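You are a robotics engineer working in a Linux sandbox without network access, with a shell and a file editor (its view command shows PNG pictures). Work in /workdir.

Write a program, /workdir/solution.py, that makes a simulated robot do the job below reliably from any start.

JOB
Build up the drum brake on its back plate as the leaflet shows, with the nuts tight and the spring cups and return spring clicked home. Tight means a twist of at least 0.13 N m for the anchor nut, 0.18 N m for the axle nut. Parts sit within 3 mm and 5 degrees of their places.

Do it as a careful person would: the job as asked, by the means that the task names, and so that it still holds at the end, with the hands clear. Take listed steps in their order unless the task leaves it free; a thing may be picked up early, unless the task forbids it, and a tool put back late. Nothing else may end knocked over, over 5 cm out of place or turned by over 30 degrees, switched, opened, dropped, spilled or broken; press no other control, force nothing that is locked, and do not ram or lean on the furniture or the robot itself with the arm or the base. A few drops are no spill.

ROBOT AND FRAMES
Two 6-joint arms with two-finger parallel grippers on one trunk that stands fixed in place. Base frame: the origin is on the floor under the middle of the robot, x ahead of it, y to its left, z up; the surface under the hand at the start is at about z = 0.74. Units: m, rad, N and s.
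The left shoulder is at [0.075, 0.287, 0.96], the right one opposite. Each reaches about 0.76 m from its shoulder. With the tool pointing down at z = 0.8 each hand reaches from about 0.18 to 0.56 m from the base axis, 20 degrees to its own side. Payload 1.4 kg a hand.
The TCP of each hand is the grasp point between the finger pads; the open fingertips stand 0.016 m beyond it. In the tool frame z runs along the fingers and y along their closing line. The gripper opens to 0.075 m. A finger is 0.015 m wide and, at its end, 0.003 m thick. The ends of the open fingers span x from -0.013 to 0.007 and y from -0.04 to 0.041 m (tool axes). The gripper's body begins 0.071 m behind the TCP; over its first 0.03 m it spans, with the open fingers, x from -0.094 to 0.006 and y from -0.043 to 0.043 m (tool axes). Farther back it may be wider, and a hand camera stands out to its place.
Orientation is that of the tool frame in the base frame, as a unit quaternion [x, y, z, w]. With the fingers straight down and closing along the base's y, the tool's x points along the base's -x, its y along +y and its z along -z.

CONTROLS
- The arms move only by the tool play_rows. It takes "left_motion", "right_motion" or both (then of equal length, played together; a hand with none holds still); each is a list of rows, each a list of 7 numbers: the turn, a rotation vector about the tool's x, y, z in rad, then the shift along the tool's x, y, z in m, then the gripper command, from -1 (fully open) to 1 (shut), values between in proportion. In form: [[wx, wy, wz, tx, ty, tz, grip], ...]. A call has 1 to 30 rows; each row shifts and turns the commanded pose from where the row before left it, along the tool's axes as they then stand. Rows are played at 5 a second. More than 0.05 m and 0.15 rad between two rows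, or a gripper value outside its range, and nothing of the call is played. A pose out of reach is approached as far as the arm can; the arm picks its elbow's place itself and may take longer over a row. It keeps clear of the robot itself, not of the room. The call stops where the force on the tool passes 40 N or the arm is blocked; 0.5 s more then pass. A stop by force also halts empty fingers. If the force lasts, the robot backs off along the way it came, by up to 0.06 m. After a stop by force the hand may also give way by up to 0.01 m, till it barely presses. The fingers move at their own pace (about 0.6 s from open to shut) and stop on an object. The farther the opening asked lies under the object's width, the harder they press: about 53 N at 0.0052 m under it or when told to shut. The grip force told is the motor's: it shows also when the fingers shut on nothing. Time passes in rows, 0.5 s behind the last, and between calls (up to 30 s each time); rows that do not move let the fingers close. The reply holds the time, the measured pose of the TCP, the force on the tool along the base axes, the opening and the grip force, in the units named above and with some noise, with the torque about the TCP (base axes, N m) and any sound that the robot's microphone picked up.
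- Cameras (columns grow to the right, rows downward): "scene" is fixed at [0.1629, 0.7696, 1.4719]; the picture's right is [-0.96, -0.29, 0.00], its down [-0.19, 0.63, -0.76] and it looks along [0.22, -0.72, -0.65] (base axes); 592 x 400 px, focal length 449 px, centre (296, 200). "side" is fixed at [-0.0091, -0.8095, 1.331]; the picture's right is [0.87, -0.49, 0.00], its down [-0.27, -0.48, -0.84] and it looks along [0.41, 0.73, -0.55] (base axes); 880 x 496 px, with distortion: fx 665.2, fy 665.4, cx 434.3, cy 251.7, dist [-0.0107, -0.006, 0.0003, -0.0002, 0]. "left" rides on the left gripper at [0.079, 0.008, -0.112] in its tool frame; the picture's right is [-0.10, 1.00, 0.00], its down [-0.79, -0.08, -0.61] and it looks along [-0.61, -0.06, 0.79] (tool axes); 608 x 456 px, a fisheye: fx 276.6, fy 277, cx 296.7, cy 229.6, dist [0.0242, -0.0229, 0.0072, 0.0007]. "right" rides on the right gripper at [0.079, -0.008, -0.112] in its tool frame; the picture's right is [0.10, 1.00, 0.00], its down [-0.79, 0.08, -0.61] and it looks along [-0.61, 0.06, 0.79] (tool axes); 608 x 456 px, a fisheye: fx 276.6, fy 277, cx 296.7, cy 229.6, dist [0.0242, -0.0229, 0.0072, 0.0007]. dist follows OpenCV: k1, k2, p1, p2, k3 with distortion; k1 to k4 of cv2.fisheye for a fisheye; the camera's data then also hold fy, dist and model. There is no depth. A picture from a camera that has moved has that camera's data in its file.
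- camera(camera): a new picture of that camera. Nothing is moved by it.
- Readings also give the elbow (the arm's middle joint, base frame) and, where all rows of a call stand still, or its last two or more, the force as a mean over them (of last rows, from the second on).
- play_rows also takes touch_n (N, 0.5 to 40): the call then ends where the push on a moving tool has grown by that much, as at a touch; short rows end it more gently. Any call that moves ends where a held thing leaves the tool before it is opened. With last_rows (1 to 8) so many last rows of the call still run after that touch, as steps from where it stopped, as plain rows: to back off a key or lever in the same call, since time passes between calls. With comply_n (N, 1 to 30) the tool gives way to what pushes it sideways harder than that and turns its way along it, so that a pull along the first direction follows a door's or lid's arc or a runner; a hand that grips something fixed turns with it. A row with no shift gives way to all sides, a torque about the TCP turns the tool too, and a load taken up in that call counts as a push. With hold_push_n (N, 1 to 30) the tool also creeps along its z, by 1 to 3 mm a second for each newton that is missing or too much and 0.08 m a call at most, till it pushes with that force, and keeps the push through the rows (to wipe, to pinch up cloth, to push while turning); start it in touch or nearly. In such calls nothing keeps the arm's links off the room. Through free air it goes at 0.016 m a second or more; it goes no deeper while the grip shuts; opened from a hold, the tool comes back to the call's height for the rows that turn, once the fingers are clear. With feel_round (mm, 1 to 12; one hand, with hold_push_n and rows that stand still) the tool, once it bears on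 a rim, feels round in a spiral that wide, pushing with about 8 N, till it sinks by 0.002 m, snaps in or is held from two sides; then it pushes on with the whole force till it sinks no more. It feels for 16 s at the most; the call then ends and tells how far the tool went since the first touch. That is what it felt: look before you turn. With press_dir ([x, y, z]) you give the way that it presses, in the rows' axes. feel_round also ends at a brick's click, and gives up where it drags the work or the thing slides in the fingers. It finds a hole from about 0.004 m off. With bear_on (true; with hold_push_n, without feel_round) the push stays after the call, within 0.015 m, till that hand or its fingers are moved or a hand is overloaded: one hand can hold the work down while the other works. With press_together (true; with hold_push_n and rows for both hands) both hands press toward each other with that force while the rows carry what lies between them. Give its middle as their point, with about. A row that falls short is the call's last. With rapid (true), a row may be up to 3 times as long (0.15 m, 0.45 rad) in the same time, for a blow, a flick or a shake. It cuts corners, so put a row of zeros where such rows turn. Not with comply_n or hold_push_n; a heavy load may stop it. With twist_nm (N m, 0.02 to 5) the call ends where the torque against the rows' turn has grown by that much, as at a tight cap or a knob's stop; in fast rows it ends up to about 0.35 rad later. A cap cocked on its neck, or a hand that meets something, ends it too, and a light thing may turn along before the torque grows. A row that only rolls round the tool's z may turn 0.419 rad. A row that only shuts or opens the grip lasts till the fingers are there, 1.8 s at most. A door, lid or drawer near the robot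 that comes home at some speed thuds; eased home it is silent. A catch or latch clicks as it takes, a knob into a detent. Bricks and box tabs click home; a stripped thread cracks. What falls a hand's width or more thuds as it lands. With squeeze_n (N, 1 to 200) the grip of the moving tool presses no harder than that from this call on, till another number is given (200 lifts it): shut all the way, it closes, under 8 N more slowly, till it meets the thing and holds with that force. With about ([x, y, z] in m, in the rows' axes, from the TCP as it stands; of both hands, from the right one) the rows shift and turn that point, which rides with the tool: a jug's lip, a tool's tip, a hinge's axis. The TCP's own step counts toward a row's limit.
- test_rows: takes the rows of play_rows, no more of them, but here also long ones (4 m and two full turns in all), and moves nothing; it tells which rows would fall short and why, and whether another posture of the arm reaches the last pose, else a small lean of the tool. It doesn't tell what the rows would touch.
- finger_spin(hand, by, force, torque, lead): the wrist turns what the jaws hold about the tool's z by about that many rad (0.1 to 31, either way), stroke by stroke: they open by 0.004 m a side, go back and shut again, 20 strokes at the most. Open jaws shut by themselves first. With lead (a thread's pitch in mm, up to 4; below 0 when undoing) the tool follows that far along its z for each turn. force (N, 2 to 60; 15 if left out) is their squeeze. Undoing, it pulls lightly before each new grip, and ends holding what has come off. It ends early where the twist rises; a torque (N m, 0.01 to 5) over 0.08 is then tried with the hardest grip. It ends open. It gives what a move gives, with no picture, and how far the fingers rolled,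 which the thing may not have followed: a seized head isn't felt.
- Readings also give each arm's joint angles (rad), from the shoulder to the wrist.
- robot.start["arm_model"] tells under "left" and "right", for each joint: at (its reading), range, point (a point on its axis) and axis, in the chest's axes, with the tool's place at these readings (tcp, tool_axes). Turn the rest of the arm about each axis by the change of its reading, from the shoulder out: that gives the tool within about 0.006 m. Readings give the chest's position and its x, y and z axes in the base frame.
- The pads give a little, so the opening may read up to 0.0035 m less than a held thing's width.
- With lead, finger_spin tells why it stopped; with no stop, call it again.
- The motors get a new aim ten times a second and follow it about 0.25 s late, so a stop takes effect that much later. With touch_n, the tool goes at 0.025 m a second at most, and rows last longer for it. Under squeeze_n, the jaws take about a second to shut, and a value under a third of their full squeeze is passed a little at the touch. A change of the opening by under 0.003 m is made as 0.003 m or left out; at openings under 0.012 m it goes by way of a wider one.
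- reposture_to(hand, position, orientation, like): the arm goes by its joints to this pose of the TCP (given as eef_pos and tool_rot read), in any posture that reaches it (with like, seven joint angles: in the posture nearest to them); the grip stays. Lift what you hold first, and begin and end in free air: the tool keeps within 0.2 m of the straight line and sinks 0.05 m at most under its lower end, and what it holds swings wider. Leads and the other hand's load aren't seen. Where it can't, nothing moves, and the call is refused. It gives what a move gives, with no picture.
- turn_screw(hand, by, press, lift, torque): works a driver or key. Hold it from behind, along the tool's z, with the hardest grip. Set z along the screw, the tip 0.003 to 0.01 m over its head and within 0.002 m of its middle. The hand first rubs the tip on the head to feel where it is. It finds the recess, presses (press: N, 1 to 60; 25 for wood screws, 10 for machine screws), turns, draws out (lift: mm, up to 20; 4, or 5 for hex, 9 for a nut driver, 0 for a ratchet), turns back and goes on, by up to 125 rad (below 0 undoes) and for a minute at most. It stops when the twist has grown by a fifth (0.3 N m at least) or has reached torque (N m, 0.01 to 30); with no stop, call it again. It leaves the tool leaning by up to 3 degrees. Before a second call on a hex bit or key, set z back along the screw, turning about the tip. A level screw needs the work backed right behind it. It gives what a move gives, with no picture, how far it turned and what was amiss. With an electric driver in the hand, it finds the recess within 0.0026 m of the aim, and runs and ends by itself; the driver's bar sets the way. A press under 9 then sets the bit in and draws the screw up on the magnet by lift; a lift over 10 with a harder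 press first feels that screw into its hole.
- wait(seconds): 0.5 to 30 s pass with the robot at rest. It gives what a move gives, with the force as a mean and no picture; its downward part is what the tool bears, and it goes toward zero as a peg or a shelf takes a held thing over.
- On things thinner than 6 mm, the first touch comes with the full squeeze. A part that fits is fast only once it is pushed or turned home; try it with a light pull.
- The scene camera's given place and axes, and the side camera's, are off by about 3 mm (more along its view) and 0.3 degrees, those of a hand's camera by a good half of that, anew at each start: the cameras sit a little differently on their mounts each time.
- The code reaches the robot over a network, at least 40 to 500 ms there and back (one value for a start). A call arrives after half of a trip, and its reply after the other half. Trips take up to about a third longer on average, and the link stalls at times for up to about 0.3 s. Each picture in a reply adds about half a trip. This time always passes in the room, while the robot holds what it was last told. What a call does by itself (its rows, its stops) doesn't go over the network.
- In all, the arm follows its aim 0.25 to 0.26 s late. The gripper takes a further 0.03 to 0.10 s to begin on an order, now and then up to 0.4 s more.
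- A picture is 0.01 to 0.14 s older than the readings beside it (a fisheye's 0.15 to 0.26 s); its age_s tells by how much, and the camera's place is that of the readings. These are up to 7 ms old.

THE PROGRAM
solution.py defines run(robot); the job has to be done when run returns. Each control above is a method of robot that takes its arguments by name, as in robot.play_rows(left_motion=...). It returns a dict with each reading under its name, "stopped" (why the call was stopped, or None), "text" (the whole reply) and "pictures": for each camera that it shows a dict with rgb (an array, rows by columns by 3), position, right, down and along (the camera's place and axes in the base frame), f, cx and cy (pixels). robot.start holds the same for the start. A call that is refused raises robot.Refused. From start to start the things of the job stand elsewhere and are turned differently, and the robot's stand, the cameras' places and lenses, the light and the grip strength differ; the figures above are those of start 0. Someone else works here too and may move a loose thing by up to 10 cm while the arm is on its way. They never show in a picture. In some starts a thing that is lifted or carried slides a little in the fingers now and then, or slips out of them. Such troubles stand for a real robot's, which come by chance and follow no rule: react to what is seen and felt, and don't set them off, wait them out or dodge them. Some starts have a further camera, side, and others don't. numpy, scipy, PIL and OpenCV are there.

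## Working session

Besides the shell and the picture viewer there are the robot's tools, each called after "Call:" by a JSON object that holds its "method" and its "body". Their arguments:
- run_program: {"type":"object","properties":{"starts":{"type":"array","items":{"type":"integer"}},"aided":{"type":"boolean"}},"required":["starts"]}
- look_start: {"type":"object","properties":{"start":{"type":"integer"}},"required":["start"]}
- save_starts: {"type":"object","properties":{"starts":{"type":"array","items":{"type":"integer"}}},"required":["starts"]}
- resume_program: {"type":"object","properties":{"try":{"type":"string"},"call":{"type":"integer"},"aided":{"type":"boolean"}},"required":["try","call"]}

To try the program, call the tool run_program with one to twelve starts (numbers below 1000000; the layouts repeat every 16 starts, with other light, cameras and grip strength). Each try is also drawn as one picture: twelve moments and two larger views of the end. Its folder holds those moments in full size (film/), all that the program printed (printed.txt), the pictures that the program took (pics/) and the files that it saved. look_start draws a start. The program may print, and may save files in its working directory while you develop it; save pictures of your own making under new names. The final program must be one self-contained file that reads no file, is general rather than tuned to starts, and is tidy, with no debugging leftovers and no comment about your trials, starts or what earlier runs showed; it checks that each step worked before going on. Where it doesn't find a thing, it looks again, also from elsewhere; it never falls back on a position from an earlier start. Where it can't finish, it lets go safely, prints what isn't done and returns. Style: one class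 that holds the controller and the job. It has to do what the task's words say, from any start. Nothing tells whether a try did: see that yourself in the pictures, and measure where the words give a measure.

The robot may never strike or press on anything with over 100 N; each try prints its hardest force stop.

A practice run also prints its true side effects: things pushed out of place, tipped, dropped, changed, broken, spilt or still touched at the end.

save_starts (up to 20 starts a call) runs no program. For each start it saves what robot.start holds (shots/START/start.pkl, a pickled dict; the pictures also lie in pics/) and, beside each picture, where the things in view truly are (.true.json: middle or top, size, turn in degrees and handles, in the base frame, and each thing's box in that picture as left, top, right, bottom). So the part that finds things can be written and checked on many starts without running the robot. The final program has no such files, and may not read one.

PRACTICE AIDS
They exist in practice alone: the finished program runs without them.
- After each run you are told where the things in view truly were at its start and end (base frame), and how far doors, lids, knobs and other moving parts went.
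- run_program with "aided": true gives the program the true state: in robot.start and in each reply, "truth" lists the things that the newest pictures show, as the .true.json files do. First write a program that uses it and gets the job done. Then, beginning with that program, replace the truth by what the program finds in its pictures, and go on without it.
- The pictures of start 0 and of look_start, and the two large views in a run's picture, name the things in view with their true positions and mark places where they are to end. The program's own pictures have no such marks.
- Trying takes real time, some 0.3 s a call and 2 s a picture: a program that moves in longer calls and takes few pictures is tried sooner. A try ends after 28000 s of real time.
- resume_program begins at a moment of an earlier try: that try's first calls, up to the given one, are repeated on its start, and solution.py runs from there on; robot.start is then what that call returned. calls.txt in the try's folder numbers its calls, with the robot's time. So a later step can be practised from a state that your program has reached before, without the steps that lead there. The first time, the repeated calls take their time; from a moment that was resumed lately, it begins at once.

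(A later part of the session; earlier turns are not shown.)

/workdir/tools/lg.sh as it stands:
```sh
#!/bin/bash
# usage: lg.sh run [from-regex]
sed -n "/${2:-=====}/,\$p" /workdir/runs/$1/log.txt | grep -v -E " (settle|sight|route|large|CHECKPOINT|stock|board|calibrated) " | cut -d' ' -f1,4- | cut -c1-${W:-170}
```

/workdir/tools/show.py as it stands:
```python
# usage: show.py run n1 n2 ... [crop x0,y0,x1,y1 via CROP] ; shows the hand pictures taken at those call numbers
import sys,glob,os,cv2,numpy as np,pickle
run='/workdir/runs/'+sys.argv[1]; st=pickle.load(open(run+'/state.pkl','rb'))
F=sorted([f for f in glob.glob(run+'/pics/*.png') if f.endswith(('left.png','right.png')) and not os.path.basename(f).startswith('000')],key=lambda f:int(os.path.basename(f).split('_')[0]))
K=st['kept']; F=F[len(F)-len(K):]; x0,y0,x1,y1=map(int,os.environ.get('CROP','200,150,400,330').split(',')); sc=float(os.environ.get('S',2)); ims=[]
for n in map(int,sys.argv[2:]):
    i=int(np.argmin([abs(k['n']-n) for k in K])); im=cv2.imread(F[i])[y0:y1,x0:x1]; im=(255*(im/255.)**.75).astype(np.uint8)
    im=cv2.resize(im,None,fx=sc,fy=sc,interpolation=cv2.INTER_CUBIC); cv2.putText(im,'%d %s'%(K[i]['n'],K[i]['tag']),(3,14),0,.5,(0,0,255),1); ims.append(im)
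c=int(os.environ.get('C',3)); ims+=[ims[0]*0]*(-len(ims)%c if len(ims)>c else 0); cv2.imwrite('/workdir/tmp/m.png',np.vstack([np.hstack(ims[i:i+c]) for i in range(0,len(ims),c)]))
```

View /workdir/tmp/m.png

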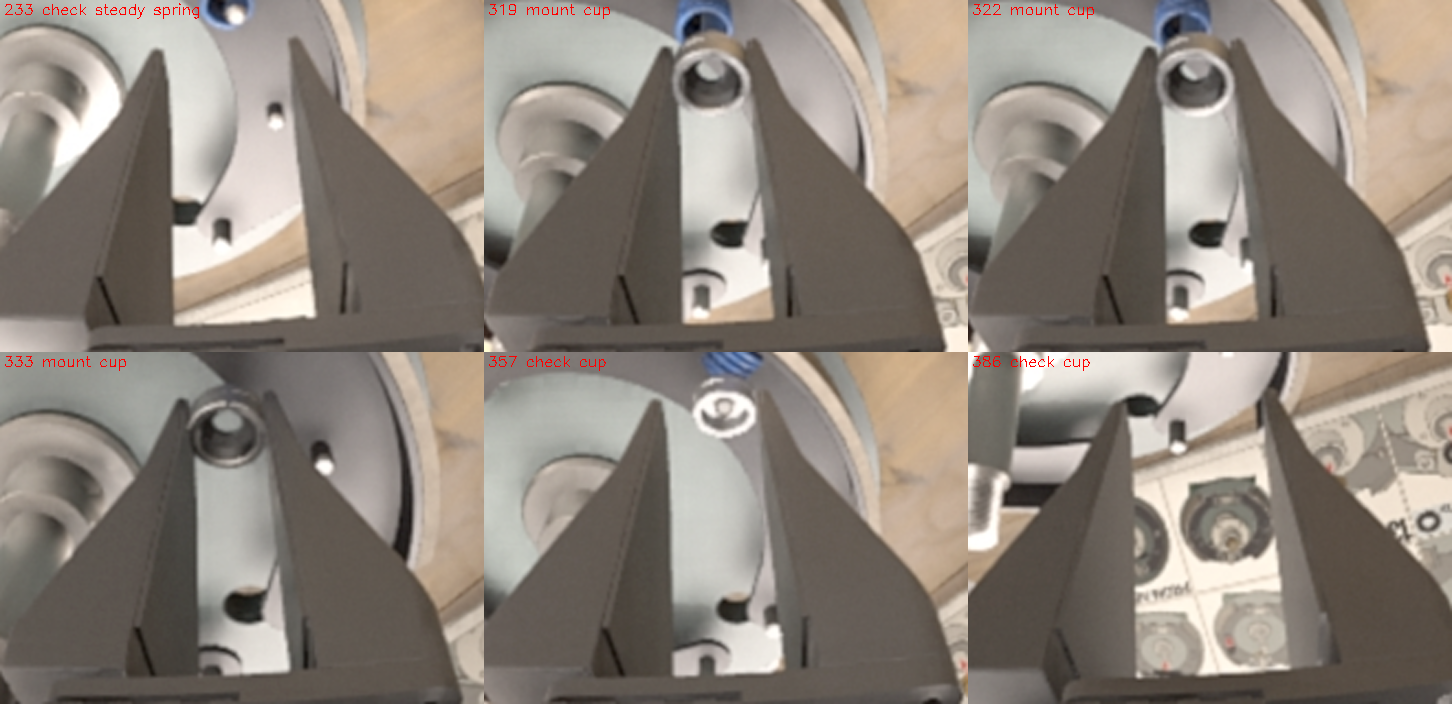

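```bash
cd /workdir; grep -n -i "heard" runs/018_start*/replies.txt | cut -c1-200; sed -n 1,3p runs/018_start48/replies.txt | cut -c1-600; grep -n -E "^(32[3-9]|33[0-9]|34[0-9]) " runs/018_start48/replies.txt | cut -c1-330 | head -40
```

```text
runs/018_start48/replies.txt:189:heard: thud
runs/018_start48/replies.txt:835:heard: snap
runs/018_start48/replies.txt:842:heard: pop
runs/018_start48/replies.txt:931:heard: snap
runs/018_start59/replies.txt:707:heard: snap
#1 play_rows {'left_motion': 10, 'right_motion': 10}
time_s: 2.8
left joints allow a turn about the tool's z of: [1.92, -2.269]
```

```bash
cd /workdir; W=200 tools/lg.sh 018_start58 "===== 11" ; 
```

```text
229 ===== 11 steady spring
234 inspected steady spring [0.5638 0.1222 0.7594] 0 0.421 steady spring/0:0.42 steady spring/90:0.29 steady spring/90:0.28
234 plan steady spring ('left', 0.77, 25) False
237 resight steady spring 0.408 [0.85 1.50 0.38]
242 shut left 15.6 14.3 57.9
244 held steady spring [0.19 0.14 0.10 0.15 0.07 0.14] [-1.06 0.07 0.49 -0.03 1.14 0.02]
246 located 0.414 [-0.1586 0.8385 0.1079]
246 held steady spring [0.14 0.09 0.02 0.06 0.03 0.09] [-0.92 0.17 0.60 0.02 1.48 -0.00]
246 offset [-0.54 0.17 11.77]
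248 located 0.405 [-1.21 0.52 -0.05]
248 held steady spring [0.14 0.09 0.07 0.07 0.02 0.08] [-0.59 0.03 0.41 -0.03 1.23 0.02]
248 offset [1.91 0.26 7.38]
251 touched [-3.96 2.41 -0.03] [0.8651 -0.5015 -0]
252 swept [-1.70 0.85 -16.77]
253 lowered [-1.55 0.61 0.07] 9
258 wiggled [0.4737 0.1886 0.1896] 6.11 [3.41 -2.01 0.81] [-1.89 1.03 -0.54] [0.86 2.71 -0.18] [-2.38 -1.73 -0.09]
259 lowered [-1.26 -0.11 -0.01] 2
259 PUT True True
263 located 0.407 [-0.4504 0.2616 -0.1019]
263 check steady spring [0.20 0.07 -0.03 -0.03 -0.05 -0.10] [-1.15 -1.17 -0.17] [0.0043 0.0037 0]
263   TRUE left trailer brakeshoe [-1.55 -24.86 -9.75] 0 None
263   TRUE blue steady spring [-3.55 1.14 -0.75] 0 None
263 RESULT 11 steady spring True
263 ===== 13 cup
268 inspected cup [0.38 -0.0945 0.7455] 0 0.46 cup/0:0.46 cup/180:0.32 cup/180:0.31
268 plan cup ('left', 1.02, 25) False
272 resight cup 0.508 [-0.3311 0.797 -0.1726]
276 shut left 18.8 17.7 58.4
278 held cup [0.43 0.39 0.30 0.21 -0.05 0.11] [-0.89 -0.33 0.25 -0.05 -0.16 0.01]
281 located 0.38 [-0.2702 0.9769 0.1247]
281 held cup [0.32 0.26 0.17 0.09 -0.03 0.02] [-0.19 -0.34 -0.67 -0.14 -0.15 0.05]
281 offset [-2.16 -0.99 11.15]
283 located 0.387 [-0.33 1.00 0.02]
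283 held cup [0.36 0.31 0.21 0.13 0.01 0.03] [-0.32 -0.37 -0.54 -0.08 -0.32 0.02]
283 offset [-1.10 0.27 4.25]
286 touched [-3.57 2.91 0.57] [0.8652 -0.5015 -0]
287 swept [6.64 -2.32 -0.15]
288 lowered [10.76 -4.71 -1.72] 0
293 wiggled [11.13 -4.06 -2.39] 35 [9.90 -6.05 10.39] [-2.52 2.52 -8.66] [6.10 16.25 2.60] [-13.48 -12.72 -4.33]
295 located 0.398 [-0.8441 0.1638 -0.0668]
295 held cup [0.35 0.30 0.19 0.14 -0.01 0.04] [-0.68 -0.34 -0.18 -0.02 0.47 -0.01]
297 touched [-3.90 -2.58 -2.70] [0.5015 0.8652 -0]
298 swept [-3.31 -2.24 -2.22]
299 lowered [-3.27 -3.05 4.47] 0
301 located 0.4 [0.1131 0.754 0.209]
301 held cup [0.35 0.29 0.10 0.14 0.01 0.03] [-0.61 -0.41 -0.61 -0.09 0.25 0.02]
305 touched [0.32 4.87 -0.15] [-0.5015 -0.8652 0]
306 swept [0.19 4.23 0.19]
307 lowered [-2.99 6.99 6.91] 0
309 located 0.398 [-0.4133 0.2069 0.0904]
309 held cup [0.34 0.28 0.19 0.14 -0.03 0.06] [-0.87 -0.36 -0.19 -0.14 0.21 0.05]
312 touched [-5.50 1.92 -0.19] [0.8652 -0.5015 -0]
313 swept [5.55 -2.86 -1.34]
314 lowered [9.37 -5.88 0.53] 0
319 wiggled [12.43 -6.05 4.51] 27.3 [7.97 -7.18 7.51] [-3.46 0.03 6.07] [3.59 15.89 -6.81] [-8.10 -8.74 -6.76]
321 located 0.399 [-2.69 0.88 0.01]
321 held cup [0.32 0.27 0.15 0.11 -0.01 -0.01] [-1.11 -0.45 -0.21 -0.08 0.86 0.02]
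324 touched [-2.23 -3.19 1.41] [0.5015 0.8652 -0]
325 swept [-1.89 -3.11 2.01]
326 lowered [-1.57 -3.25 8.73] 0
328 located 0.379 [-0.1349 0.8153 0.0966]
328 held cup [0.31 0.25 0.06 0.12 -0.00 0.05] [-1.13 -0.41 -0.25 -0.06 1.06 0.01]
330 touched [2.48 5.50 -0.55] [-0.5015 -0.8652 0]
331 swept [1.29 3.32 -0.11]
332 lowered [1.42 4.02 6.35] 0
334 located 0.386 [-0.0348 0.7136 0.0959]
334 held cup [0.36 0.31 0.20 0.15 -0.00 0.07] [-0.99 -0.45 -0.42 -0.04 0.73 -0.01]
334 PUT False False
338 held cup [0.35 0.30 0.14 0.15 -0.04 0.08] [-1.40 -0.49 0.32 -0.07 0.98 0.01]
347 inspected cup [0.4134 0.2246 0.7572] 0 0.397 cup/0:0.39 anchor nut/0:0.23 cup/180:0.22
347 plan cup ('left', 1.02, 25) False
349 resight cup 0.474 [0.5478 -0.0451 0.088]
352 shut left 18.8 17.7 58.2
354 held cup [0.42 0.37 0.25 0.27 -0.01 0.16] [-0.58 -0.32 0.62 -0.02 -0.09 0.01]
357 located 0.393 [-0.25 1.27 0.16]
357 held cup [0.36 0.31 0.21 0.12 0.01 0.03] [-0.03 -0.30 -0.17 -0.03 -0.27 0.02]
357 offset [-0.32 -0.27 11.20]
360 located 0.389 [-1.04 0.75 -0.01]
360 held cup [0.35 0.30 0.20 0.12 -0.01 0.02] [-0.03 -0.30 -0.13 -0.08 -0.33 0.04]
360 offset [-0.41 0.66 3.46]
362 touched [-9.63 5.32 -5.11] [0.8654 -0.5011 -0]
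363 swept [-11.09 4.24 -7.29]
364 lowered [-12.77 5.61 -0.64] 0
369 wiggled [-14.56 1.71 -0.42] 18.4 [4.57 1.12 0.03] [0.68 4.07 0.09] [2.83 4.79 0.10] [-8.08 -9.97 -0.21]
371 located 0.379 [-0.51 1.15 0.12]
371 held cup [0.39 0.34 0.24 0.15 0.03 0.02] [-0.03 -0.33 -0.11 -0.04 -0.47 0.02]
373 touched [-3.72 -3.40 -0.96] [0.5011 0.8654 -0]
374 swept [-3.72 -3.16 -0.94]
375 lowered [-3.23 -2.94 6.04] 0
377 located 0.384 [-0.6811 0.9585 0.075]
377 held cup [0.36 0.31 0.19 0.11 0.02 0.05] [0.22 -0.34 -0.54 -0.04 -0.66 0.02]
379 touched [1.05 4.81 -0.25] [-0.5011 -0.8654 0]
380 swept [1.37 4.03 0.43]
381 lowered [-1.45 6.14 7.22] 0
383 located 0.391 [-0.2698 0.5148 0.0298]
383 held cup [0.25 0.20 0.19 0.12 0.01 0.02] [-0.81 0.12 0.59 -0.04 0.64 0.02]
386 touched [-3.84 1.64 0.15] [0.8654 -0.5011 -0]
387 swept [5.44 -3.61 -0.56]
388 lowered [11.59 -7.17 -1.53] 0
393 wiggled [13.74 -9.43 -0.11] 23.4 [9.51 -5.67 6.59] [-3.92 2.17 -2.70] [3.30 11.71 -2.63] [-8.89 -8.21 -1.26]
395 located 0.399 [-4.56 1.94 -0.05]
395 held cup [0.36 0.31 0.19 0.12 -0.01 0.03] [-0.25 -0.38 0.03 -0.08 0.61 0.04]
398 touched [-1.81 -2.82 -0.28] [0.5011 0.8654 -0]
399 swept [-1.34 -2.71 0.25]
400 lowered [-1.17 -3.16 6.80] 0
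402 located 0.374 [-0.6825 0.2005 -0.0434]
402 held cup [0.33 0.28 0.17 0.12 -0.02 0.06] [-0.44 -0.35 -0.11 -0.05 0.52 0.03]
405 touched [0.69 5.52 -0.47] [-0.5011 -0.8654 0]
406 swept [0.31 4.25 0.08]
407 lowered [0.98 4.42 6.84] 0
409 located 0.373 [-0.4044 0.4409 0.0271]
409 held cup [0.34 0.28 0.18 0.13 -0.02 0.05] [-0.71 -0.32 0.28 -0.07 0.48 0.04]
409 PUT False False
413 held cup [0.30 0.25 0.02 0.14 -0.05 0.06] [-0.57 -0.40 0.17 -0.03 0.52 0.02]
422 inspected cup [0.4131 0.2246 0.7578] 0 0.365 cup/0:0.36 cup/180:0.23 cup/180:0.22
422 plan cup ('left', 1.02, 25) False
425 resight cup 0.484 [0.2906 -0.2321 -0.2285]
428 shut left 18.8 17.7 58.5
430 held cup [0.43 0.38 0.26 0.27 -0.01 0.16] [-0.92 -0.35 0.73 -0.02 0.02 0.01]
431 stopped stopped in row 5 (left hand): the held thing left the tool; the commanded pose is now the measured one
431 LOST cup 0
431 PUT False False
431 NOT SEATED
435 inspected cup [0.4221 0.2214 0.7569] 0 0.393 cup/0:0.39 cup/180:0.22 cup/180:0.21
435 plan cup ('left', 1.02, 25) False
438 resight cup 0.519 [0.7695 -0.298 0.1845]
441 shut left 18.8 17.7 58.2
443 held cup [0.40 0.35 0.26 0.27 -0.03 0.13] [-0.25 -0.36 0.40 0.02 -0.32 0.01]
447 located 0.384 [-0.3472 0.9074 -0.0199]
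447 held cup [0.31 0.27 0.22 0.11 -0.01 0.05] [0.07 -0.38 0.01 -0.08 0.05 0.06]
447 offset [0.63 -0.39 10.48]
449 located 0.38 [-1.21 0.45 -0.13]
449 held cup [0.31 0.26 0.22 0.11 0.02 -0.04] [0.26 -0.34 -0.26 -0.08 -0.31 0.05]
449 offset [0.47 -0.65 7.72]
451 touched [-4.33 2.39 -0.42] [0.8655 -0.5009 -0]
452 swept [6.13 -2.95 -0.77]
453 lowered [11.77 -5.41 -1.61] 0
458 wiggled [10.09 -6.18 -5.94] 30.5 [15.18 -7.85 21.22] [-0.09 1.77 -9.39] [-2.16 17.32 -14.64] [-12.93 -11.24 2.81]
460 located 0.36 [-1.07 2.58 -0.13]
460 held cup [0.35 0.30 0.09 0.16 -0.01 0.07] [-0.62 -0.34 -0.15 -0.04 0.93 0.04]
462 touched [-1.73 -4.14 0.13] [0.5009 0.8655 -0]
463 swept [-1.03 -3.23 0.11]
464 lowered [-2.04 -4.42 6.45] 0
466 located 0.37 [-0.88 1.17 -0.25]
466 held cup [0.36 0.31 0.16 0.17 -0.01 0.09] [-0.80 -0.36 0.10 -0.06 0.76 0.04]
469 touched [2.02 5.26 -1.59] [-0.5009 -0.8655 0]
470 swept [1.37 4.52 -0.98]
471 lowered [-0.71 7.42 5.85] 0
473 located 0.376 [0.64 1.78 -0.10]
473 held cup [0.37 0.32 0.17 0.17 -0.01 0.08] [-0.66 -0.37 -0.12 -0.04 0.78 0.04]
476 touched [-4.92 3.48 -1.95] [0.8655 -0.5009 -0]
477 swept [2.60 -2.81 -2.80]
478 lowered [5.95 -5.67 3.24] 0
483 wiggled [8.97 -7.11 4.47] 14.7 [9.55 -5.09 3.38] [-3.14 2.31 -1.34] [-0.15 6.35 -1.03] [-6.27 -3.57 -1.01]
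485 located 0.367 [-0.53 1.92 -0.24]
485 held cup [0.31 0.25 0.08 0.15 0.00 0.05] [-0.87 -0.36 -0.09 -0.03 1.35 0.03]
488 touched [-3.93 -2.15 -0.32] [0.5009 0.8655 -0]
489 swept [-3.71 -2.01 -0.31]
490 lowered [-3.29 -1.68 6.68] 0
492 located 0.376 [-0.05 1.64 -0.26]
492 held cup [0.28 0.24 0.10 0.15 0.01 0.07] [-0.92 -0.41 -0.32 -0.02 1.85 0.03]
495 touched [1.51 4.32 -1.14] [-0.5009 -0.8655 0]
496 swept [1.28 3.58 -0.68]
497 lowered [1.30 3.28 6.32] 0
499 located 0.379 [-0.6411 0.5793 -0.2178]
499 held cup [0.31 0.26 0.11 0.18 0.01 0.09] [-1.40 -0.34 0.33 -0.03 1.89 0.03]
499 PUT False False
502 held cup [0.29 0.24 0.01 0.17 -0.01 0.08] [-1.42 -0.40 0.32 -0.05 1.62 0.04]
507 RESULT 13 cup False
507 end 1414 144
```

```bash
cd /workdir; W=200 tools/lg.sh 018_start59 "===== 11" | grep -v -E " (held|located) "; sed -n 828,850p runs/018_start48/replies.txt | cut -c1-250
```

```text
200 ===== 11 steady spring
205 inspected steady spring [0.526 0.2918 0.7597] 2.09e-06 0.43 steady spring/0:0.41 steady spring/90:0.26 steady spring/90:0.24
205 plan steady spring ('left', 0.3, 0) False
209 resight steady spring 0.359 [-0.29 2.06 -0.45]
212 shut left 15.6 14.6 54.2
217 offset [1.14 0.48 12.37]
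220 offset [-0.31 -0.35 5.58]
222 touched [-2.38 2.34 -0.47] [0.7061 -0.7081 0]
223 swept [-2.81 -1.45 -21.11]
224 lowered [-2.93 -2.10 -0.09] 9
229 wiggled [-0.12 -1.47 -0.94] 7.5 [1.65 -2.88 -0.14] [-2.79 1.45 -0.03] [3.48 3.09 0.11] [-2.34 -1.66 0.05]
230 lowered [0.68 -3.44 0.65] 0
230 PUT True True
234 check steady spring [0.17 0.25 0.07 -0.01 -0.05 -0.08] [-0.38 -2.17 3.66] [0.0083 0.0065 -0]
238 check steady spring [0.20 0.22 0.17 -0.04 -0.03 -0.07] [0.67 -1.56 2.28] [0.0099 0.0218 -0]
238   TRUE left trailer brakeshoe [-0.43 -26.24 -9.80] 0 None
238   TRUE blue steady spring [-0.43 -2.24 -0.80] 0 None
238 RESULT 11 steady spring True
238 ===== 13 cup
242 inspected cup [0.3541 0.133 0.7444] 0 0.501 cup/0:0.49 cup/180:0.38 cup/180:0.38
242 plan cup ('left', 0.58, 0) False
244 resight cup 0.366 [-0.58 0.506 -0.192]
247 shut left 18.8 17.9 53.8
252 offset [0.28 0.75 9.78]
255 offset [-2.69 -0.53 3.45]
257 touched [-4.19 -0.53 -1.07] [1 -0.0012 -0]
258 swept [12.50 -0.59 -7.39]
259 lowered [17.08 -1.05 1.84] 0
264 wiggled [21.55 -1.36 -1.00] 26.9 [16.96 -2.71 2.87] [-9.48 2.17 -0.62] [-5.35 13.47 -0.44] [-2.13 -12.93 -1.81]
268 touched [0.63 5.24 -10.78] [-0.0012 -1 0]
269 swept [5.51 -2.13 -16.45]
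270 lowered [9.62 -3.44 -4.97] 0
275 wiggled [16.72 -5.39 -4.11] 24.9 [14.63 -1.03 2.06] [-6.65 1.65 3.99] [-5.53 12.04 -3.78] [-2.45 -12.66 -2.27]
282 touched [-6.41 -2.42 1.15] [0.0012 1 -0]
283 swept [-23.16 11.61 -10.58]
284 lowered [-44.26 19.40 3.71] 0
290 touched [-5.39 0.98 3.40] [1 -0.0012 -0]
291 swept [-0.45 1.31 -2.93]
292 lowered [3.31 1.36 3.60] 0
296 touched [0.34 4.70 -0.09] [-0.0012 -1 0]
297 swept [0.40 -1.21 -5.71]
298 lowered [-0.00 -2.08 0.55] 0
303 wiggled [0.18 -1.32 0.82] 2.84 [1.32 0.12 0.13] [-1.48 -0.37 -0.16] [0.22 1.34 -0.54] [-0.05 -1.09 0.57]
304 press 6 True [0.26 -1.85 0.09] [2.60 -0.60 6.30] []
305 press 10 True [0.40 -1.79 -0.67] [5.10 0.10 11.60] []
306 press 14 True [0.23 -1.75 -2.85] [-0.60 0.60 11.60] ['heard: snap']
306 PUT True True
310 check cup [0.4918 0.4029] [-1.34 -0.11 0.22] [0.0009 -0.0254 -0]
310   TRUE blue steady spring [-3.42 1.75 -12.95] 0 None
310   TRUE spring cup [-0.4225 0.7515 -0.9505] 0 None
310 RESULT 13 cup True
310 ===== 15 return spring
314 inspected return spring [0.318 0.3168 0.7498] 51.9 0.223 
314 plan return spring ('left', 1.17, 0) False
317 resight return spring 0.154 [-0.0506 -0.8973 0.0259]
320 shut left 12.8 12.2 53.4
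326 offset [1.05 0.13 11.38]
329 offset [1.04 0.42 6.62]
332 touched [3.43 1.19 3.10] [-1.00 -0.00 -0.00]
333 swept [1.31 0.29 1.46]
334 lowered [3.04 1.14 11.24] 0
338 touched [-0.91 -1.25 4.27] [1.00 0.00 0.00]
339 swept [2.15 -1.53 3.94]
340 lowered [1.98 -1.13 11.50] 0
346 touched [3.95 -0.82 2.72] [-1.00 -0.00 -0.00]
347 swept [2.60 -1.46 0.87]
348 lowered [4.46 2.69 10.59] 0
355 touched [-5.45 1.60 1.38] [1.00 0.00 0.00]
356 swept [-4.61 1.94 2.54]
357 lowered [-3.85 -1.58 11.83] 0
363 touched [5.10 1.39 1.75] [-1.00 -0.00 -0.00]
364 swept [3.69 0.99 -0.72]
365 lowered [5.13 1.79 9.17] 0
372 touched [-5.61 2.15 -1.03] [1.00 0.00 0.00]
373 swept [-2.67 0.86 0.17]
374 lowered [-2.92 2.24 9.78] 0
376 PUT False False
490 inspected return spring [0.3207 0.3132 0.7494] 54.1 0.248 
490 plan return spring ('left', 0.67, 0) True
493 resight return spring 0.232 [0.64 1.16 -1.25]
497 shut left 12.8 12 54.2
510 inspected return spring [0.3569 0.3678 0.7699] 3.28 0.23 
510 plan return spring ('left', 0.09, -5) False
513 resight return spring 0.319 [0.4045 -0.2057 -0.542]
516 shut left 12.8 12.5 53.9
524 offset [0.33 -0.17 14.74]
526 offset [-0.64 0.52 5.49]
528 touched [-3.82 1.78 0.37] [1.00 0.00 0.00]
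529 swept [1.15 0.61 -2.43]
530 lowered [1.49 0.20 7.61] 0
534 touched [-3.06 -0.02 2.99] [1.00 0.00 0.00]
535 swept [5.56 -2.83 2.37]
536 lowered [12.87 -11.60 1.85] 0
541 wiggled [16.60 -14.40 14.18] 7.45 [-2.93 4.68 -1.19] [-0.46 -2.36 2.19] [-0.29 -1.97 -0.99] [3.67 -0.35 -0.01]
543 PLATE MOVED
548 touched [-5.81 0.07 0.23] [1.00 0.00 0.00]
549 swept [12.46 -4.53 2.06]
550 lowered [14.34 -10.49 12.04] 0
557 touched [-7.79 1.11 0.40] [1.00 0.00 0.00]
558 stopped stopped in row 27 (left hand): the force on the tool passed its limit at 50 N (the readings are from after the stop); the commanded pose is now the measured one
558 swept [6.14 -3.59 -2.15]
559 stopped stopped in row 3 (left hand): the force on the tool passed its limit at 48 N (the readings are from after the stop); the commanded pose is now the measured one
559 lowered [4.20 -1.15 5.40] 0
560 stopped stopped in row 6 (left hand): the force on the tool passed its limit at 40 N (the readings are from after the stop); the commanded pose is now the measured one
566 touched [0.35 3.62 3.64] [1.00 0.00 0.00]
567 swept [13.93 1.31 6.29]
568 lowered [12.73 1.71 11.53] 0
575 touched [-2.63 -0.60 -0.18] [1.00 0.00 0.00]
576 swept [13.51 2.88 1.63]
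577 lowered [23.52 3.45 11.33] 0
579 PUT False False
643 inspected return spring [0.373 0.1319 0.7455] 19.7 0.278 
643 plan return spring ('left', 0.6, 0) False
645 resight return spring 0.325 [-1.06 1.25 0.49]
651 shut left 12.8 12 54.4
659 PLATE MOVED
659 offset [5.98 -3.13 11.87]
661 offset [1.11 -0.09 7.11]
663 touched [-4.84 -0.66 2.93] [1.00 0.00 0.00]
664 swept [4.53 -6.26 1.59]
665 lowered [4.79 -8.04 12.32] 0
669 touched [-3.53 0.27 2.66] [1.00 0.00 0.00]
670 swept [3.34 -5.12 0.59]
671 lowered [4.85 -5.72 11.34] 0
675 touched [-4.60 0.60 2.57] [1.00 0.00 0.00]
676 swept [0.54 -2.28 -4.84]
677 lowered [0.57 1.46 5.37] 0
681 touched [-2.21 -0.64 3.50] [1.00 0.00 0.00]
682 swept [5.13 -3.74 2.11]
683 lowered [4.41 -9.50 12.38] 0
690 touched [-8.75 -3.67 -3.29] [1.00 0.00 0.00]
691 swept [-5.73 -3.48 -6.02]
692 lowered [-6.33 -3.07 3.86] 0
697 wiggled [-8.37 3.55 5.74] 11.5 [0.88 -9.13 -1.81] [-0.76 2.28 1.02] [1.53 5.20 0.63] [-1.64 1.65 0.16]
703 touched [-1.14 -0.16 2.17] [1.00 0.00 0.00]
704 swept [0.41 -1.12 -3.50]
705 lowered [0.69 -0.20 6.10] 0
707 PUT False False
721 inspected return spring [0.464 0.2724 0.7653] 16.5 0.293 
721 plan return spring ('left', 0.11, -5) False
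724 resight return spring 0.238 [0.36 -5.67 0.38]
727 shut left 12.8 11.8 53.6
729 PUT False False
737 RESULT 15 return spring False
737 end 2147 369
left joints allow a turn about the tool's z of: [2.094, -2.094]
#381 play_rows {'left_motion': 7}
time_s: 1116.5
left joints allow a turn about the tool's z of: [2.094, -2.094]
#382 play_rows {'left_motion': 7}
time_s: 1118.7
left joints allow a turn about the tool's z of: [2.094, -2.094]
heard: snap
#383 play_rows {'left_motion': [[-0.0047882, -0.0625879, -0.0024134, -0.0173463, 0.0014441, -0.0093807, 1.0], [-0.0048865, -0.0625666, -0.0026947, -0.017674, 0.0015149, -0.0093979, 1.0], [-0.004984, -0.062544, -0.0029739, -0.0180045, 0.0015858, -0.00
time_s: 1120.0
left joints allow a turn about the tool's z of: [2.094, -2.094]
#384 play_rows {'left_motion': 1}
time_s: 1121.2
left joints allow a turn about the tool's z of: [2.094, -2.094]
heard: pop
#385 play_rows {'left_motion': 11}
time_s: 1124.1
left joints allow a turn about the tool's z of: [2.094, -2.094]
#387 play_rows {'left_motion': 9}
time_s: 1128.0
left joints allow a turn about the tool's z of: [2.618, -1.571]
#389 play_rows {'left_motion': 16}
time_s: 1133.0
```

```bash
cd /workdir; CROP=220,170,380,290 S=3 C=3 python tools/show.py 018_start58 281 283 295 301 309 321
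```

```text
(no output)
```

View /workdir/tmp/m.png

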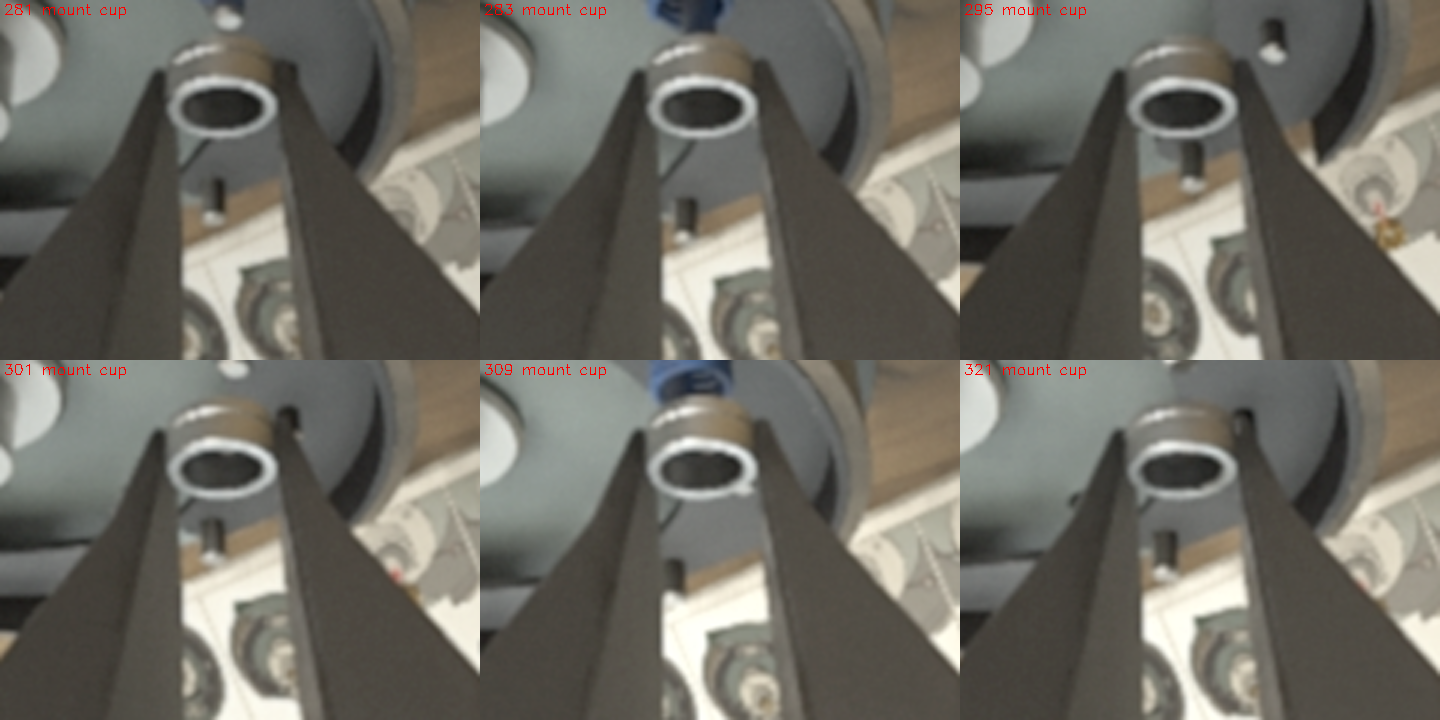

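```bash
cd /workdir; grep -l feel_round exp/*.py; ls exp
```

```text
ident.py
ins.py
ins2.py
probe.py
seq1.py
seq2.py
stiff.py
survey.py
survey2.py
```

```bash
cd /workdir; cat src/30_arm.py | sed -n 60,207p
```

```text
        lift = np.arctan2(out, up) - np.arctan2(fore * np.sin(bend), upper + fore * np.cos(bend))
        elbow = bend + np.arctan2(0.06, 0.245)
        return np.stack([hand.side * yaw, lift, elbow, pitch - lift - elbow + np.pi, np.pi / 2 - hand.side * lean,
                         -hand.side * roll], -1)

    def strain_for(self, hand, joints, point, force, torque=0.0):
        """How far the joints' commands must lead for a point of the tool to push with a force and twist about the upright."""
        here, moved = self.forward(hand, joints), self.forward(hand, joints + np.eye(6) * 1e-5)
        shifts, turns = (moved - here)[:, :3] @ np.r_[point, 1], moved[:, 1, :3] @ here[0, :3] - here[1, :3] @ here[0, :3]
        return (shifts @ force + turns * torque) / 1e-5 / STIFFNESS

    @staticmethod
    def slack(joints):
        """How far, in rad, joint angles stay inside their limits."""
        return np.minimum(joints - JOINT_LOW, JOINT_HIGH - joints).min(-1)

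    @staticmethod
    def joint_error(model, joints, lag=0.0):
        """True minus read joint angles: offset, a share that grows with the angle, and backlash."""
        return model[:6] + model[6:12] * (joints - JOINT_MIDDLE) + model[12:18] * lag

    def set_model(self, hand, model):
        """Takes over an arm's errors: those of its joints, and a shift and tilt about the posture where it was trued."""
        hand.model, hand.base = model, self.frame(hand.shoulder)
        home, bent = self.forward(hand, JOINT_HOME + [np.zeros(6), model[:6]])[:, :3, 3]
        hand.base = self.frame(home + model[18:21], (*model[21:], 0)) @ self.frame(hand.shoulder - bent)

    def true_joints(self, hand):
        return hand.joints + self.joint_error(hand.model, hand.joints, hand.lag) + hand.local

    def tool_pose(self, hand):
        return self.forward(hand, self.true_joints(hand))

    def aim_for(self, hand, joints):
        """The readings at which the arm truly has these joint angles."""
        return joints - self.joint_error(hand.model, joints - hand.model[:6]) - hand.local

    def make_hand(self, name):
        mount = self.frame(CAMERA_MOUNT[name][:3], CAMERA_MOUNT[name][3:])
        side = -8 * SIDE[name]
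        balls = [(x, y, -77, 14) for x in np.linspace(-81, -8, 5) for y in (-30, -10, 10, 30)]
        balls += [(1, y, z, 4.5) for y in np.linspace(-39, 39, 9) for z in (-68, -86)]
        balls += [(x, y, -68, 4.5) for x in np.linspace(-90, -9, 9) for y in (-39, 39)]
        balls += [(-44, 0, z, 32) for z in (-105, -128, -150, -175)] + [(x, side, -124, 4.5) for x in np.linspace(-10, 70, 11)]
        balls += [(87, side, -122, 14)] + [(87 + x, side + y, z - 122, 6) for x, z in ((11, -2), (2, 11)) for y in (-8, 8)]
        return Record(name=name, side=SIDE[name], shoulder=SHOULDER[name], base=self.frame(SHOULDER[name]),
                      balls=np.array(balls) * MM, given_mount=mount, mount=mount, model=np.zeros(len(ARM_MEAN)),
                      local=np.zeros(6), joints=None, command=None, lag=np.zeros(6),
                      opening=FULL_OPENING, width=FULL_OPENING, held=None, grip=None, grasp=None, hold=0.0)

    def take_reply(self, reply, lost=()):
        """Keeps the readings of a reply; the hands in lost no longer know their commanded pose."""
        self.reply = reply
        for hand in self.hands:
            position, turn = reply[hand.name + "_eef_pos"], Rotation.from_quat(reply[hand.name + "_tool_rot"]).as_matrix()
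            hand.joints = self.solve(hand, hand.base @ self.frame(position - hand.shoulder, turn))
            hand.width = reply[hand.name + "_grip_width"]
            if hand.command is None or any(hand is other for other in lost):
                hand.command = hand.joints
            hand.lag = np.clip((hand.command - hand.joints) / PLAY, -1, 1)

    def play(self, *tracks, **options):
        """Plays (hand, commanded joint angles per row) tracks together; tells whether they ran to their end."""
        tracks = [(hand, self.within_row_limits(hand, path)) for hand, path in tracks]
        count = max(len(path) for _, path in tracks)
        for first in range(0, count, 30):
            motions = {}
            for hand, path in tracks:
                path = np.array([hand.command] + [path[min(i, len(path) - 1)] for i in range(first, min(first + 30, count))])
                poses = self.forward(hand, path)
                steps = [self.twist(self.inverse(a) @ b) for a, b in zip(poses, poses[1:])]
                grip = 1 - 2 * hand.opening / FULL_OPENING
                motions[hand.name + "_motion"] = [np.r_[step[3:], step[:3], grip].round(7).tolist() for step in steps]
                hand.command = path[-1]
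            reply = self.robot.play_rows(**motions, **options)
            self.take_reply(reply, [hand for hand, _ in tracks] if reply["stopped"] else ())
            if reply["stopped"]:
                self.note("stopped", reply["stopped"])  #dev
                return False
        return True

    def spaced(self, hand, corners, pace=1.0):
        """Rows along straight joint moves through the corners, at a share of the top pace."""
        dense = np.vstack([corners[:1]] + [np.linspace(a, b, 21)[1:] for a, b in zip(corners, corners[1:])])
        poses = self.forward(hand, dense)
        shifts = np.linalg.norm(np.diff(poses[:, :3, 3], axis=0), axis=1) / 0.042
        turns = np.linalg.norm(np.diff(poses[:, :3, :3], axis=0), axis=(1, 2)) / np.sqrt(2) / 0.125
        bends = np.abs(np.diff(dense, axis=0)).max(1) / 0.16
        way = np.r_[0, np.cumsum(np.maximum.reduce([shifts, turns, bends]) / pace + 1e-9)]
        marks = np.linspace(0, way[-1], int(np.ceil(way[-1])) + 1)[1:]
        return np.stack([np.interp(marks, way, column) for column in dense.T], 1)

    @staticmethod
    def shaken(rows, first, last):
        """The rows with a dither on top, whose size (in dead bands) goes from first to last, and a plain row to end."""
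        beats = np.arange(len(rows)) // 2
        size = np.linspace(first, last, beats[-1] + 1)[beats] * (-1.0) ** beats
        return np.vstack([rows + size[:, None] * DITHER, rows[-1:]])

    def settle(self, hand, pose, tolerance=2.5 * MM, lead=None):
        """Goes to a pose in free air and shakes the friction out of the joints, again if it rests too far off."""
        goal = self.aim_for(hand, self.solve(hand, pose))
        lead = self.spaced(hand, [hand.command, goal], 0.5) if lead is None else lead
        for size in (1.45, 1.35, 1.35, 1.6):
            if not self.play((hand, np.vstack([lead, self.shaken(np.tile(goal, (14, 1)), size, 0.65)]))):
                return
            hand.command = goal + 0.6 * (hand.joints - goal)
            hand.lag, lead = (hand.command - hand.joints) / PLAY, goal[None]
            miss = self.carry(self.tool_pose(hand), PAD) - self.carry(pose, PAD)
            self.note("settle", hand.name, (hand.joints - goal) / DEG, miss / MM)  #dev
            if np.linalg.norm(miss * [1, 1, 0.7]) < tolerance:
                return

    def set_opening(self, hand, opening, **options):
        hand.opening = float(np.clip(opening, 0, FULL_OPENING))
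        self.play((hand, [hand.command]), **options)

    def finger_balls(self, opening):
        """Balls (x, y, z, radius) in the tool frame that fill the fingers."""
        balls = []
        for z in (14.5, 11.5, 8, 4, -1, -7, -14, -23, -34, -46, -57):
            low, high, thick = (np.interp(-z, -FINGER[:, 0], FINGER[:, k]) for k in (1, 2, 3))
            for x in np.linspace(low + thick / 2, min(high, 6) - thick / 2, int((high - low) / (thick * 0.7 + 1)) + 1):
                balls += [(x, side * (opening / MM + thick) / 2, z, thick / 2) for side in (1, -1)]
        return np.array(balls) * MM

    def look(self, hand):
        """A picture from a hand's camera, with the pose that the arm's model gives it and the gripper masked out."""
        view = self.make_view(self.robot.camera(camera=hand.name)["pictures"][hand.name])
        view.hand, view.joints, view.lag, view.width = hand, hand.joints, hand.lag, hand.width
        view.pose = self.tool_pose(hand) @ hand.mount
        view.lit = view.free.copy()
        self.mask_gripper(view)
        self.keep(view)  #dev
        return view

    def mask_gripper(self, view):
        back = self.inverse(view.hand.mount)
        corners = np.array([[(x, y, z) for x in (low, high) for y in (-0.5, thick)] for z, low, high, thick in FINGER]) * MM
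        pieces = [(corners[k:k + 2].reshape(-1, 3) + [0, view.width / 2, 0]) * [1, side, 1]
                  for k in range(len(FINGER) - 1) for side in (1, -1)]
        grid = np.meshgrid(np.linspace(-0.095, 0.012, 5), np.linspace(-0.05, 0.05, 7), (-0.06, -0.2))
        mask = np.zeros_like(view.lit)
        for piece in (*pieces, np.stack(grid, -1).reshape(-1, 3)):
            pixels = self.lens_project(view.lens, self.carry(back, piece))
            cv2.fillPoly(mask, [cv2.convexHull(np.round(pixels).astype(np.int32))], 1)
        view.free, view.fields = view.lit & (1 - cv2.dilate(mask, np.ones((5, 5)))), None
```

```bash
cd /workdir; CROP=265,150,325,200 S=9 C=3 python tools/show.py 018_start58 246 281 301 321 357 447; cp tmp/m.png tmp/m1.png;  CROP=265,195,325,245 S=9 C=3 python tools/show.py 018_start48 319 322 333 357 368 370; python -c "
import cv2,numpy as np
cv2.imwrite('/workdir/tmp/m.png',cv2.resize(np.vstack([cv2.imread('/workdir/tmp/m1.png'),cv2.imread('/workdir/tmp/m.png')]),None,fx=.7,fy=.7,interpolation=cv2.INTER_AREA))"
```

```text
(no output)
```

View /workdir/tmp/m.png

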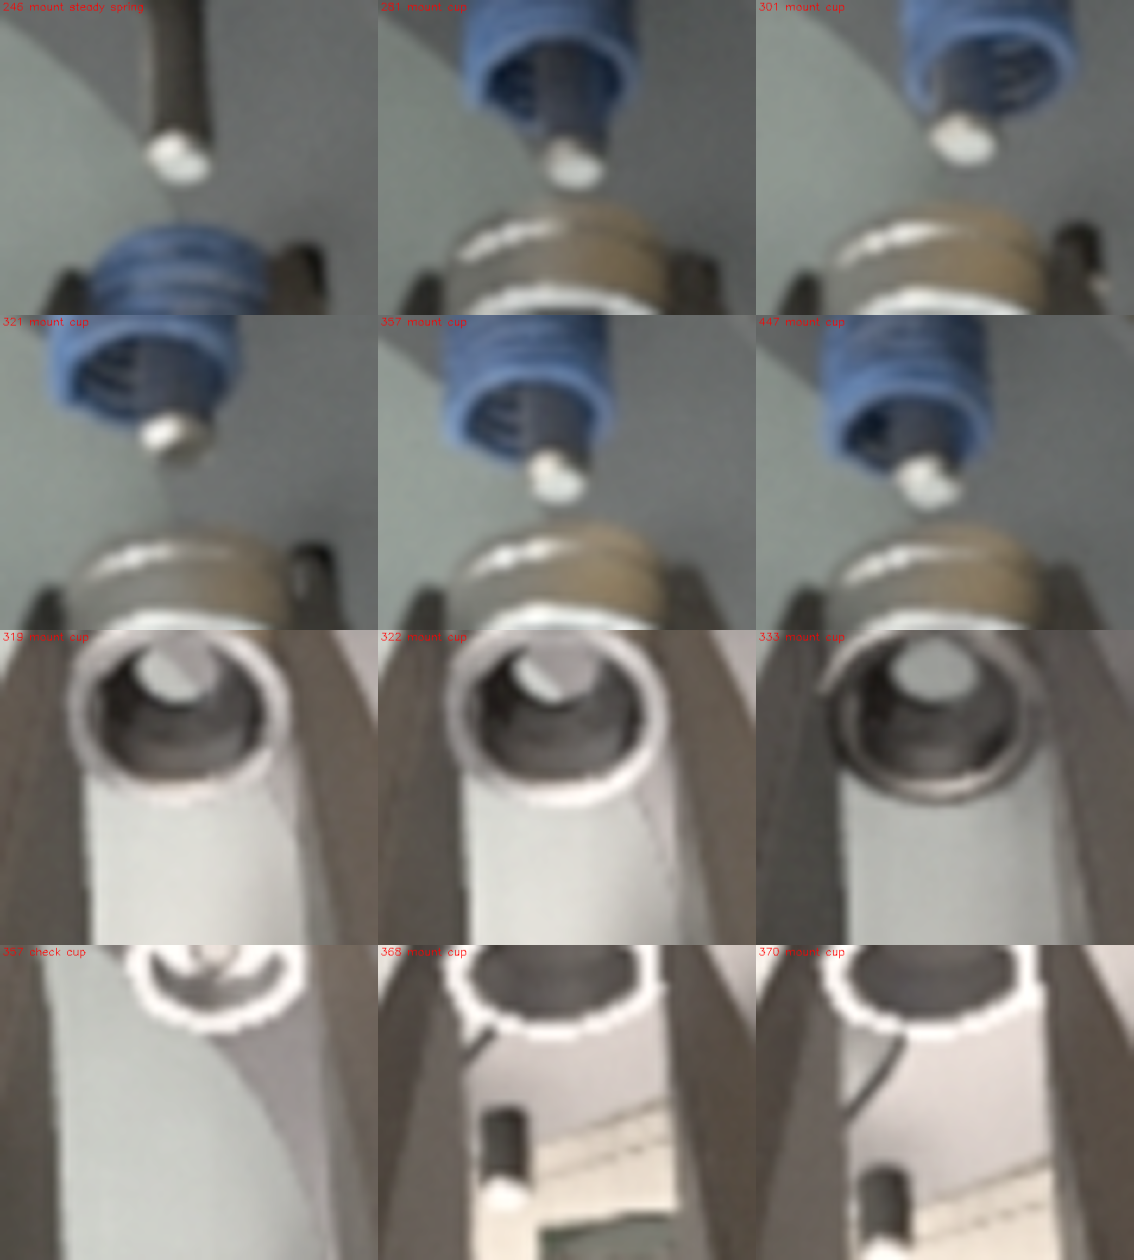

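```bash
cd /workdir; CROP=120,120,480,330 S=1.35 C=3 python tools/show.py 018_start59 317 329 336 526 532 543 552 562 661; W=200 tools/lg.sh 018_start59 "^524 " | head -50 | grep -E "held|located"
```

```text
524 located 0.343 [1.32 0.84 0.01]
524 held return spring [0.53 0.48 0.51 0.45 0.15 0.21] [-1.63 -0.37 1.50 -0.29 1.99 -0.04]
526 located 0.325 [0.5318 0.6424 -0.1446]
526 held return spring [0.56 0.52 0.50 0.52 0.17 0.13] [-1.61 -0.23 1.30 -0.14 2.45 -0.02]
532 located 0.336 [4.09 -0.54 -0.10]
532 held return spring [0.59 0.55 0.53 0.47 0.13 0.17] [-1.73 0.18 -3.38 -0.46 2.89 -0.25]
543 located 0.225 [6.55 -2.36 -0.40]
543 held return spring [0.55 0.50 0.33 0.48 0.14 0.45] [-1.71 0.12 -2.95 -0.36 4.35 0.04]
552 located 0.244 [-0.73 1.11 0.19]
552 held return spring [0.58 0.53 0.34 0.53 0.03 0.51] [-1.83 0.13 -2.60 -0.16 5.62 -0.31]
561 located 0.192 [0.4975 0.1789 -0.2083]
561 held return spring [-0.04 -0.07 -0.09 -0.13 -0.15 -0.03] [0.47 -0.78 -0.63 -0.25 0.19 -0.97]
570 located 0.261 [-0.79 -1.15 -0.05]
570 held return spring [0.25 0.37 0.31 0.18 0.24 0.07] [-0.66 -0.34 -0.50 0.15 -0.32 0.70]
579 located 0.195 [1.63 1.08 0.09]
579 held return spring [0.41 0.37 0.34 0.21 0.24 0.07] [-0.63 -0.30 -0.55 0.12 0.04 0.88]
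583 held return spring [0.26 0.14 0.18 0.12 0.12 0.02] [-0.20 -0.24 -0.70 0.08 -0.03 0.99]
653 held return spring [0.36 0.31 0.21 0.29 0.05 0.09] [1.83 -0.39 -1.88 0.13 1.80 -0.09]
659 located 0.209 [-6.74 3.10 0.50]
```

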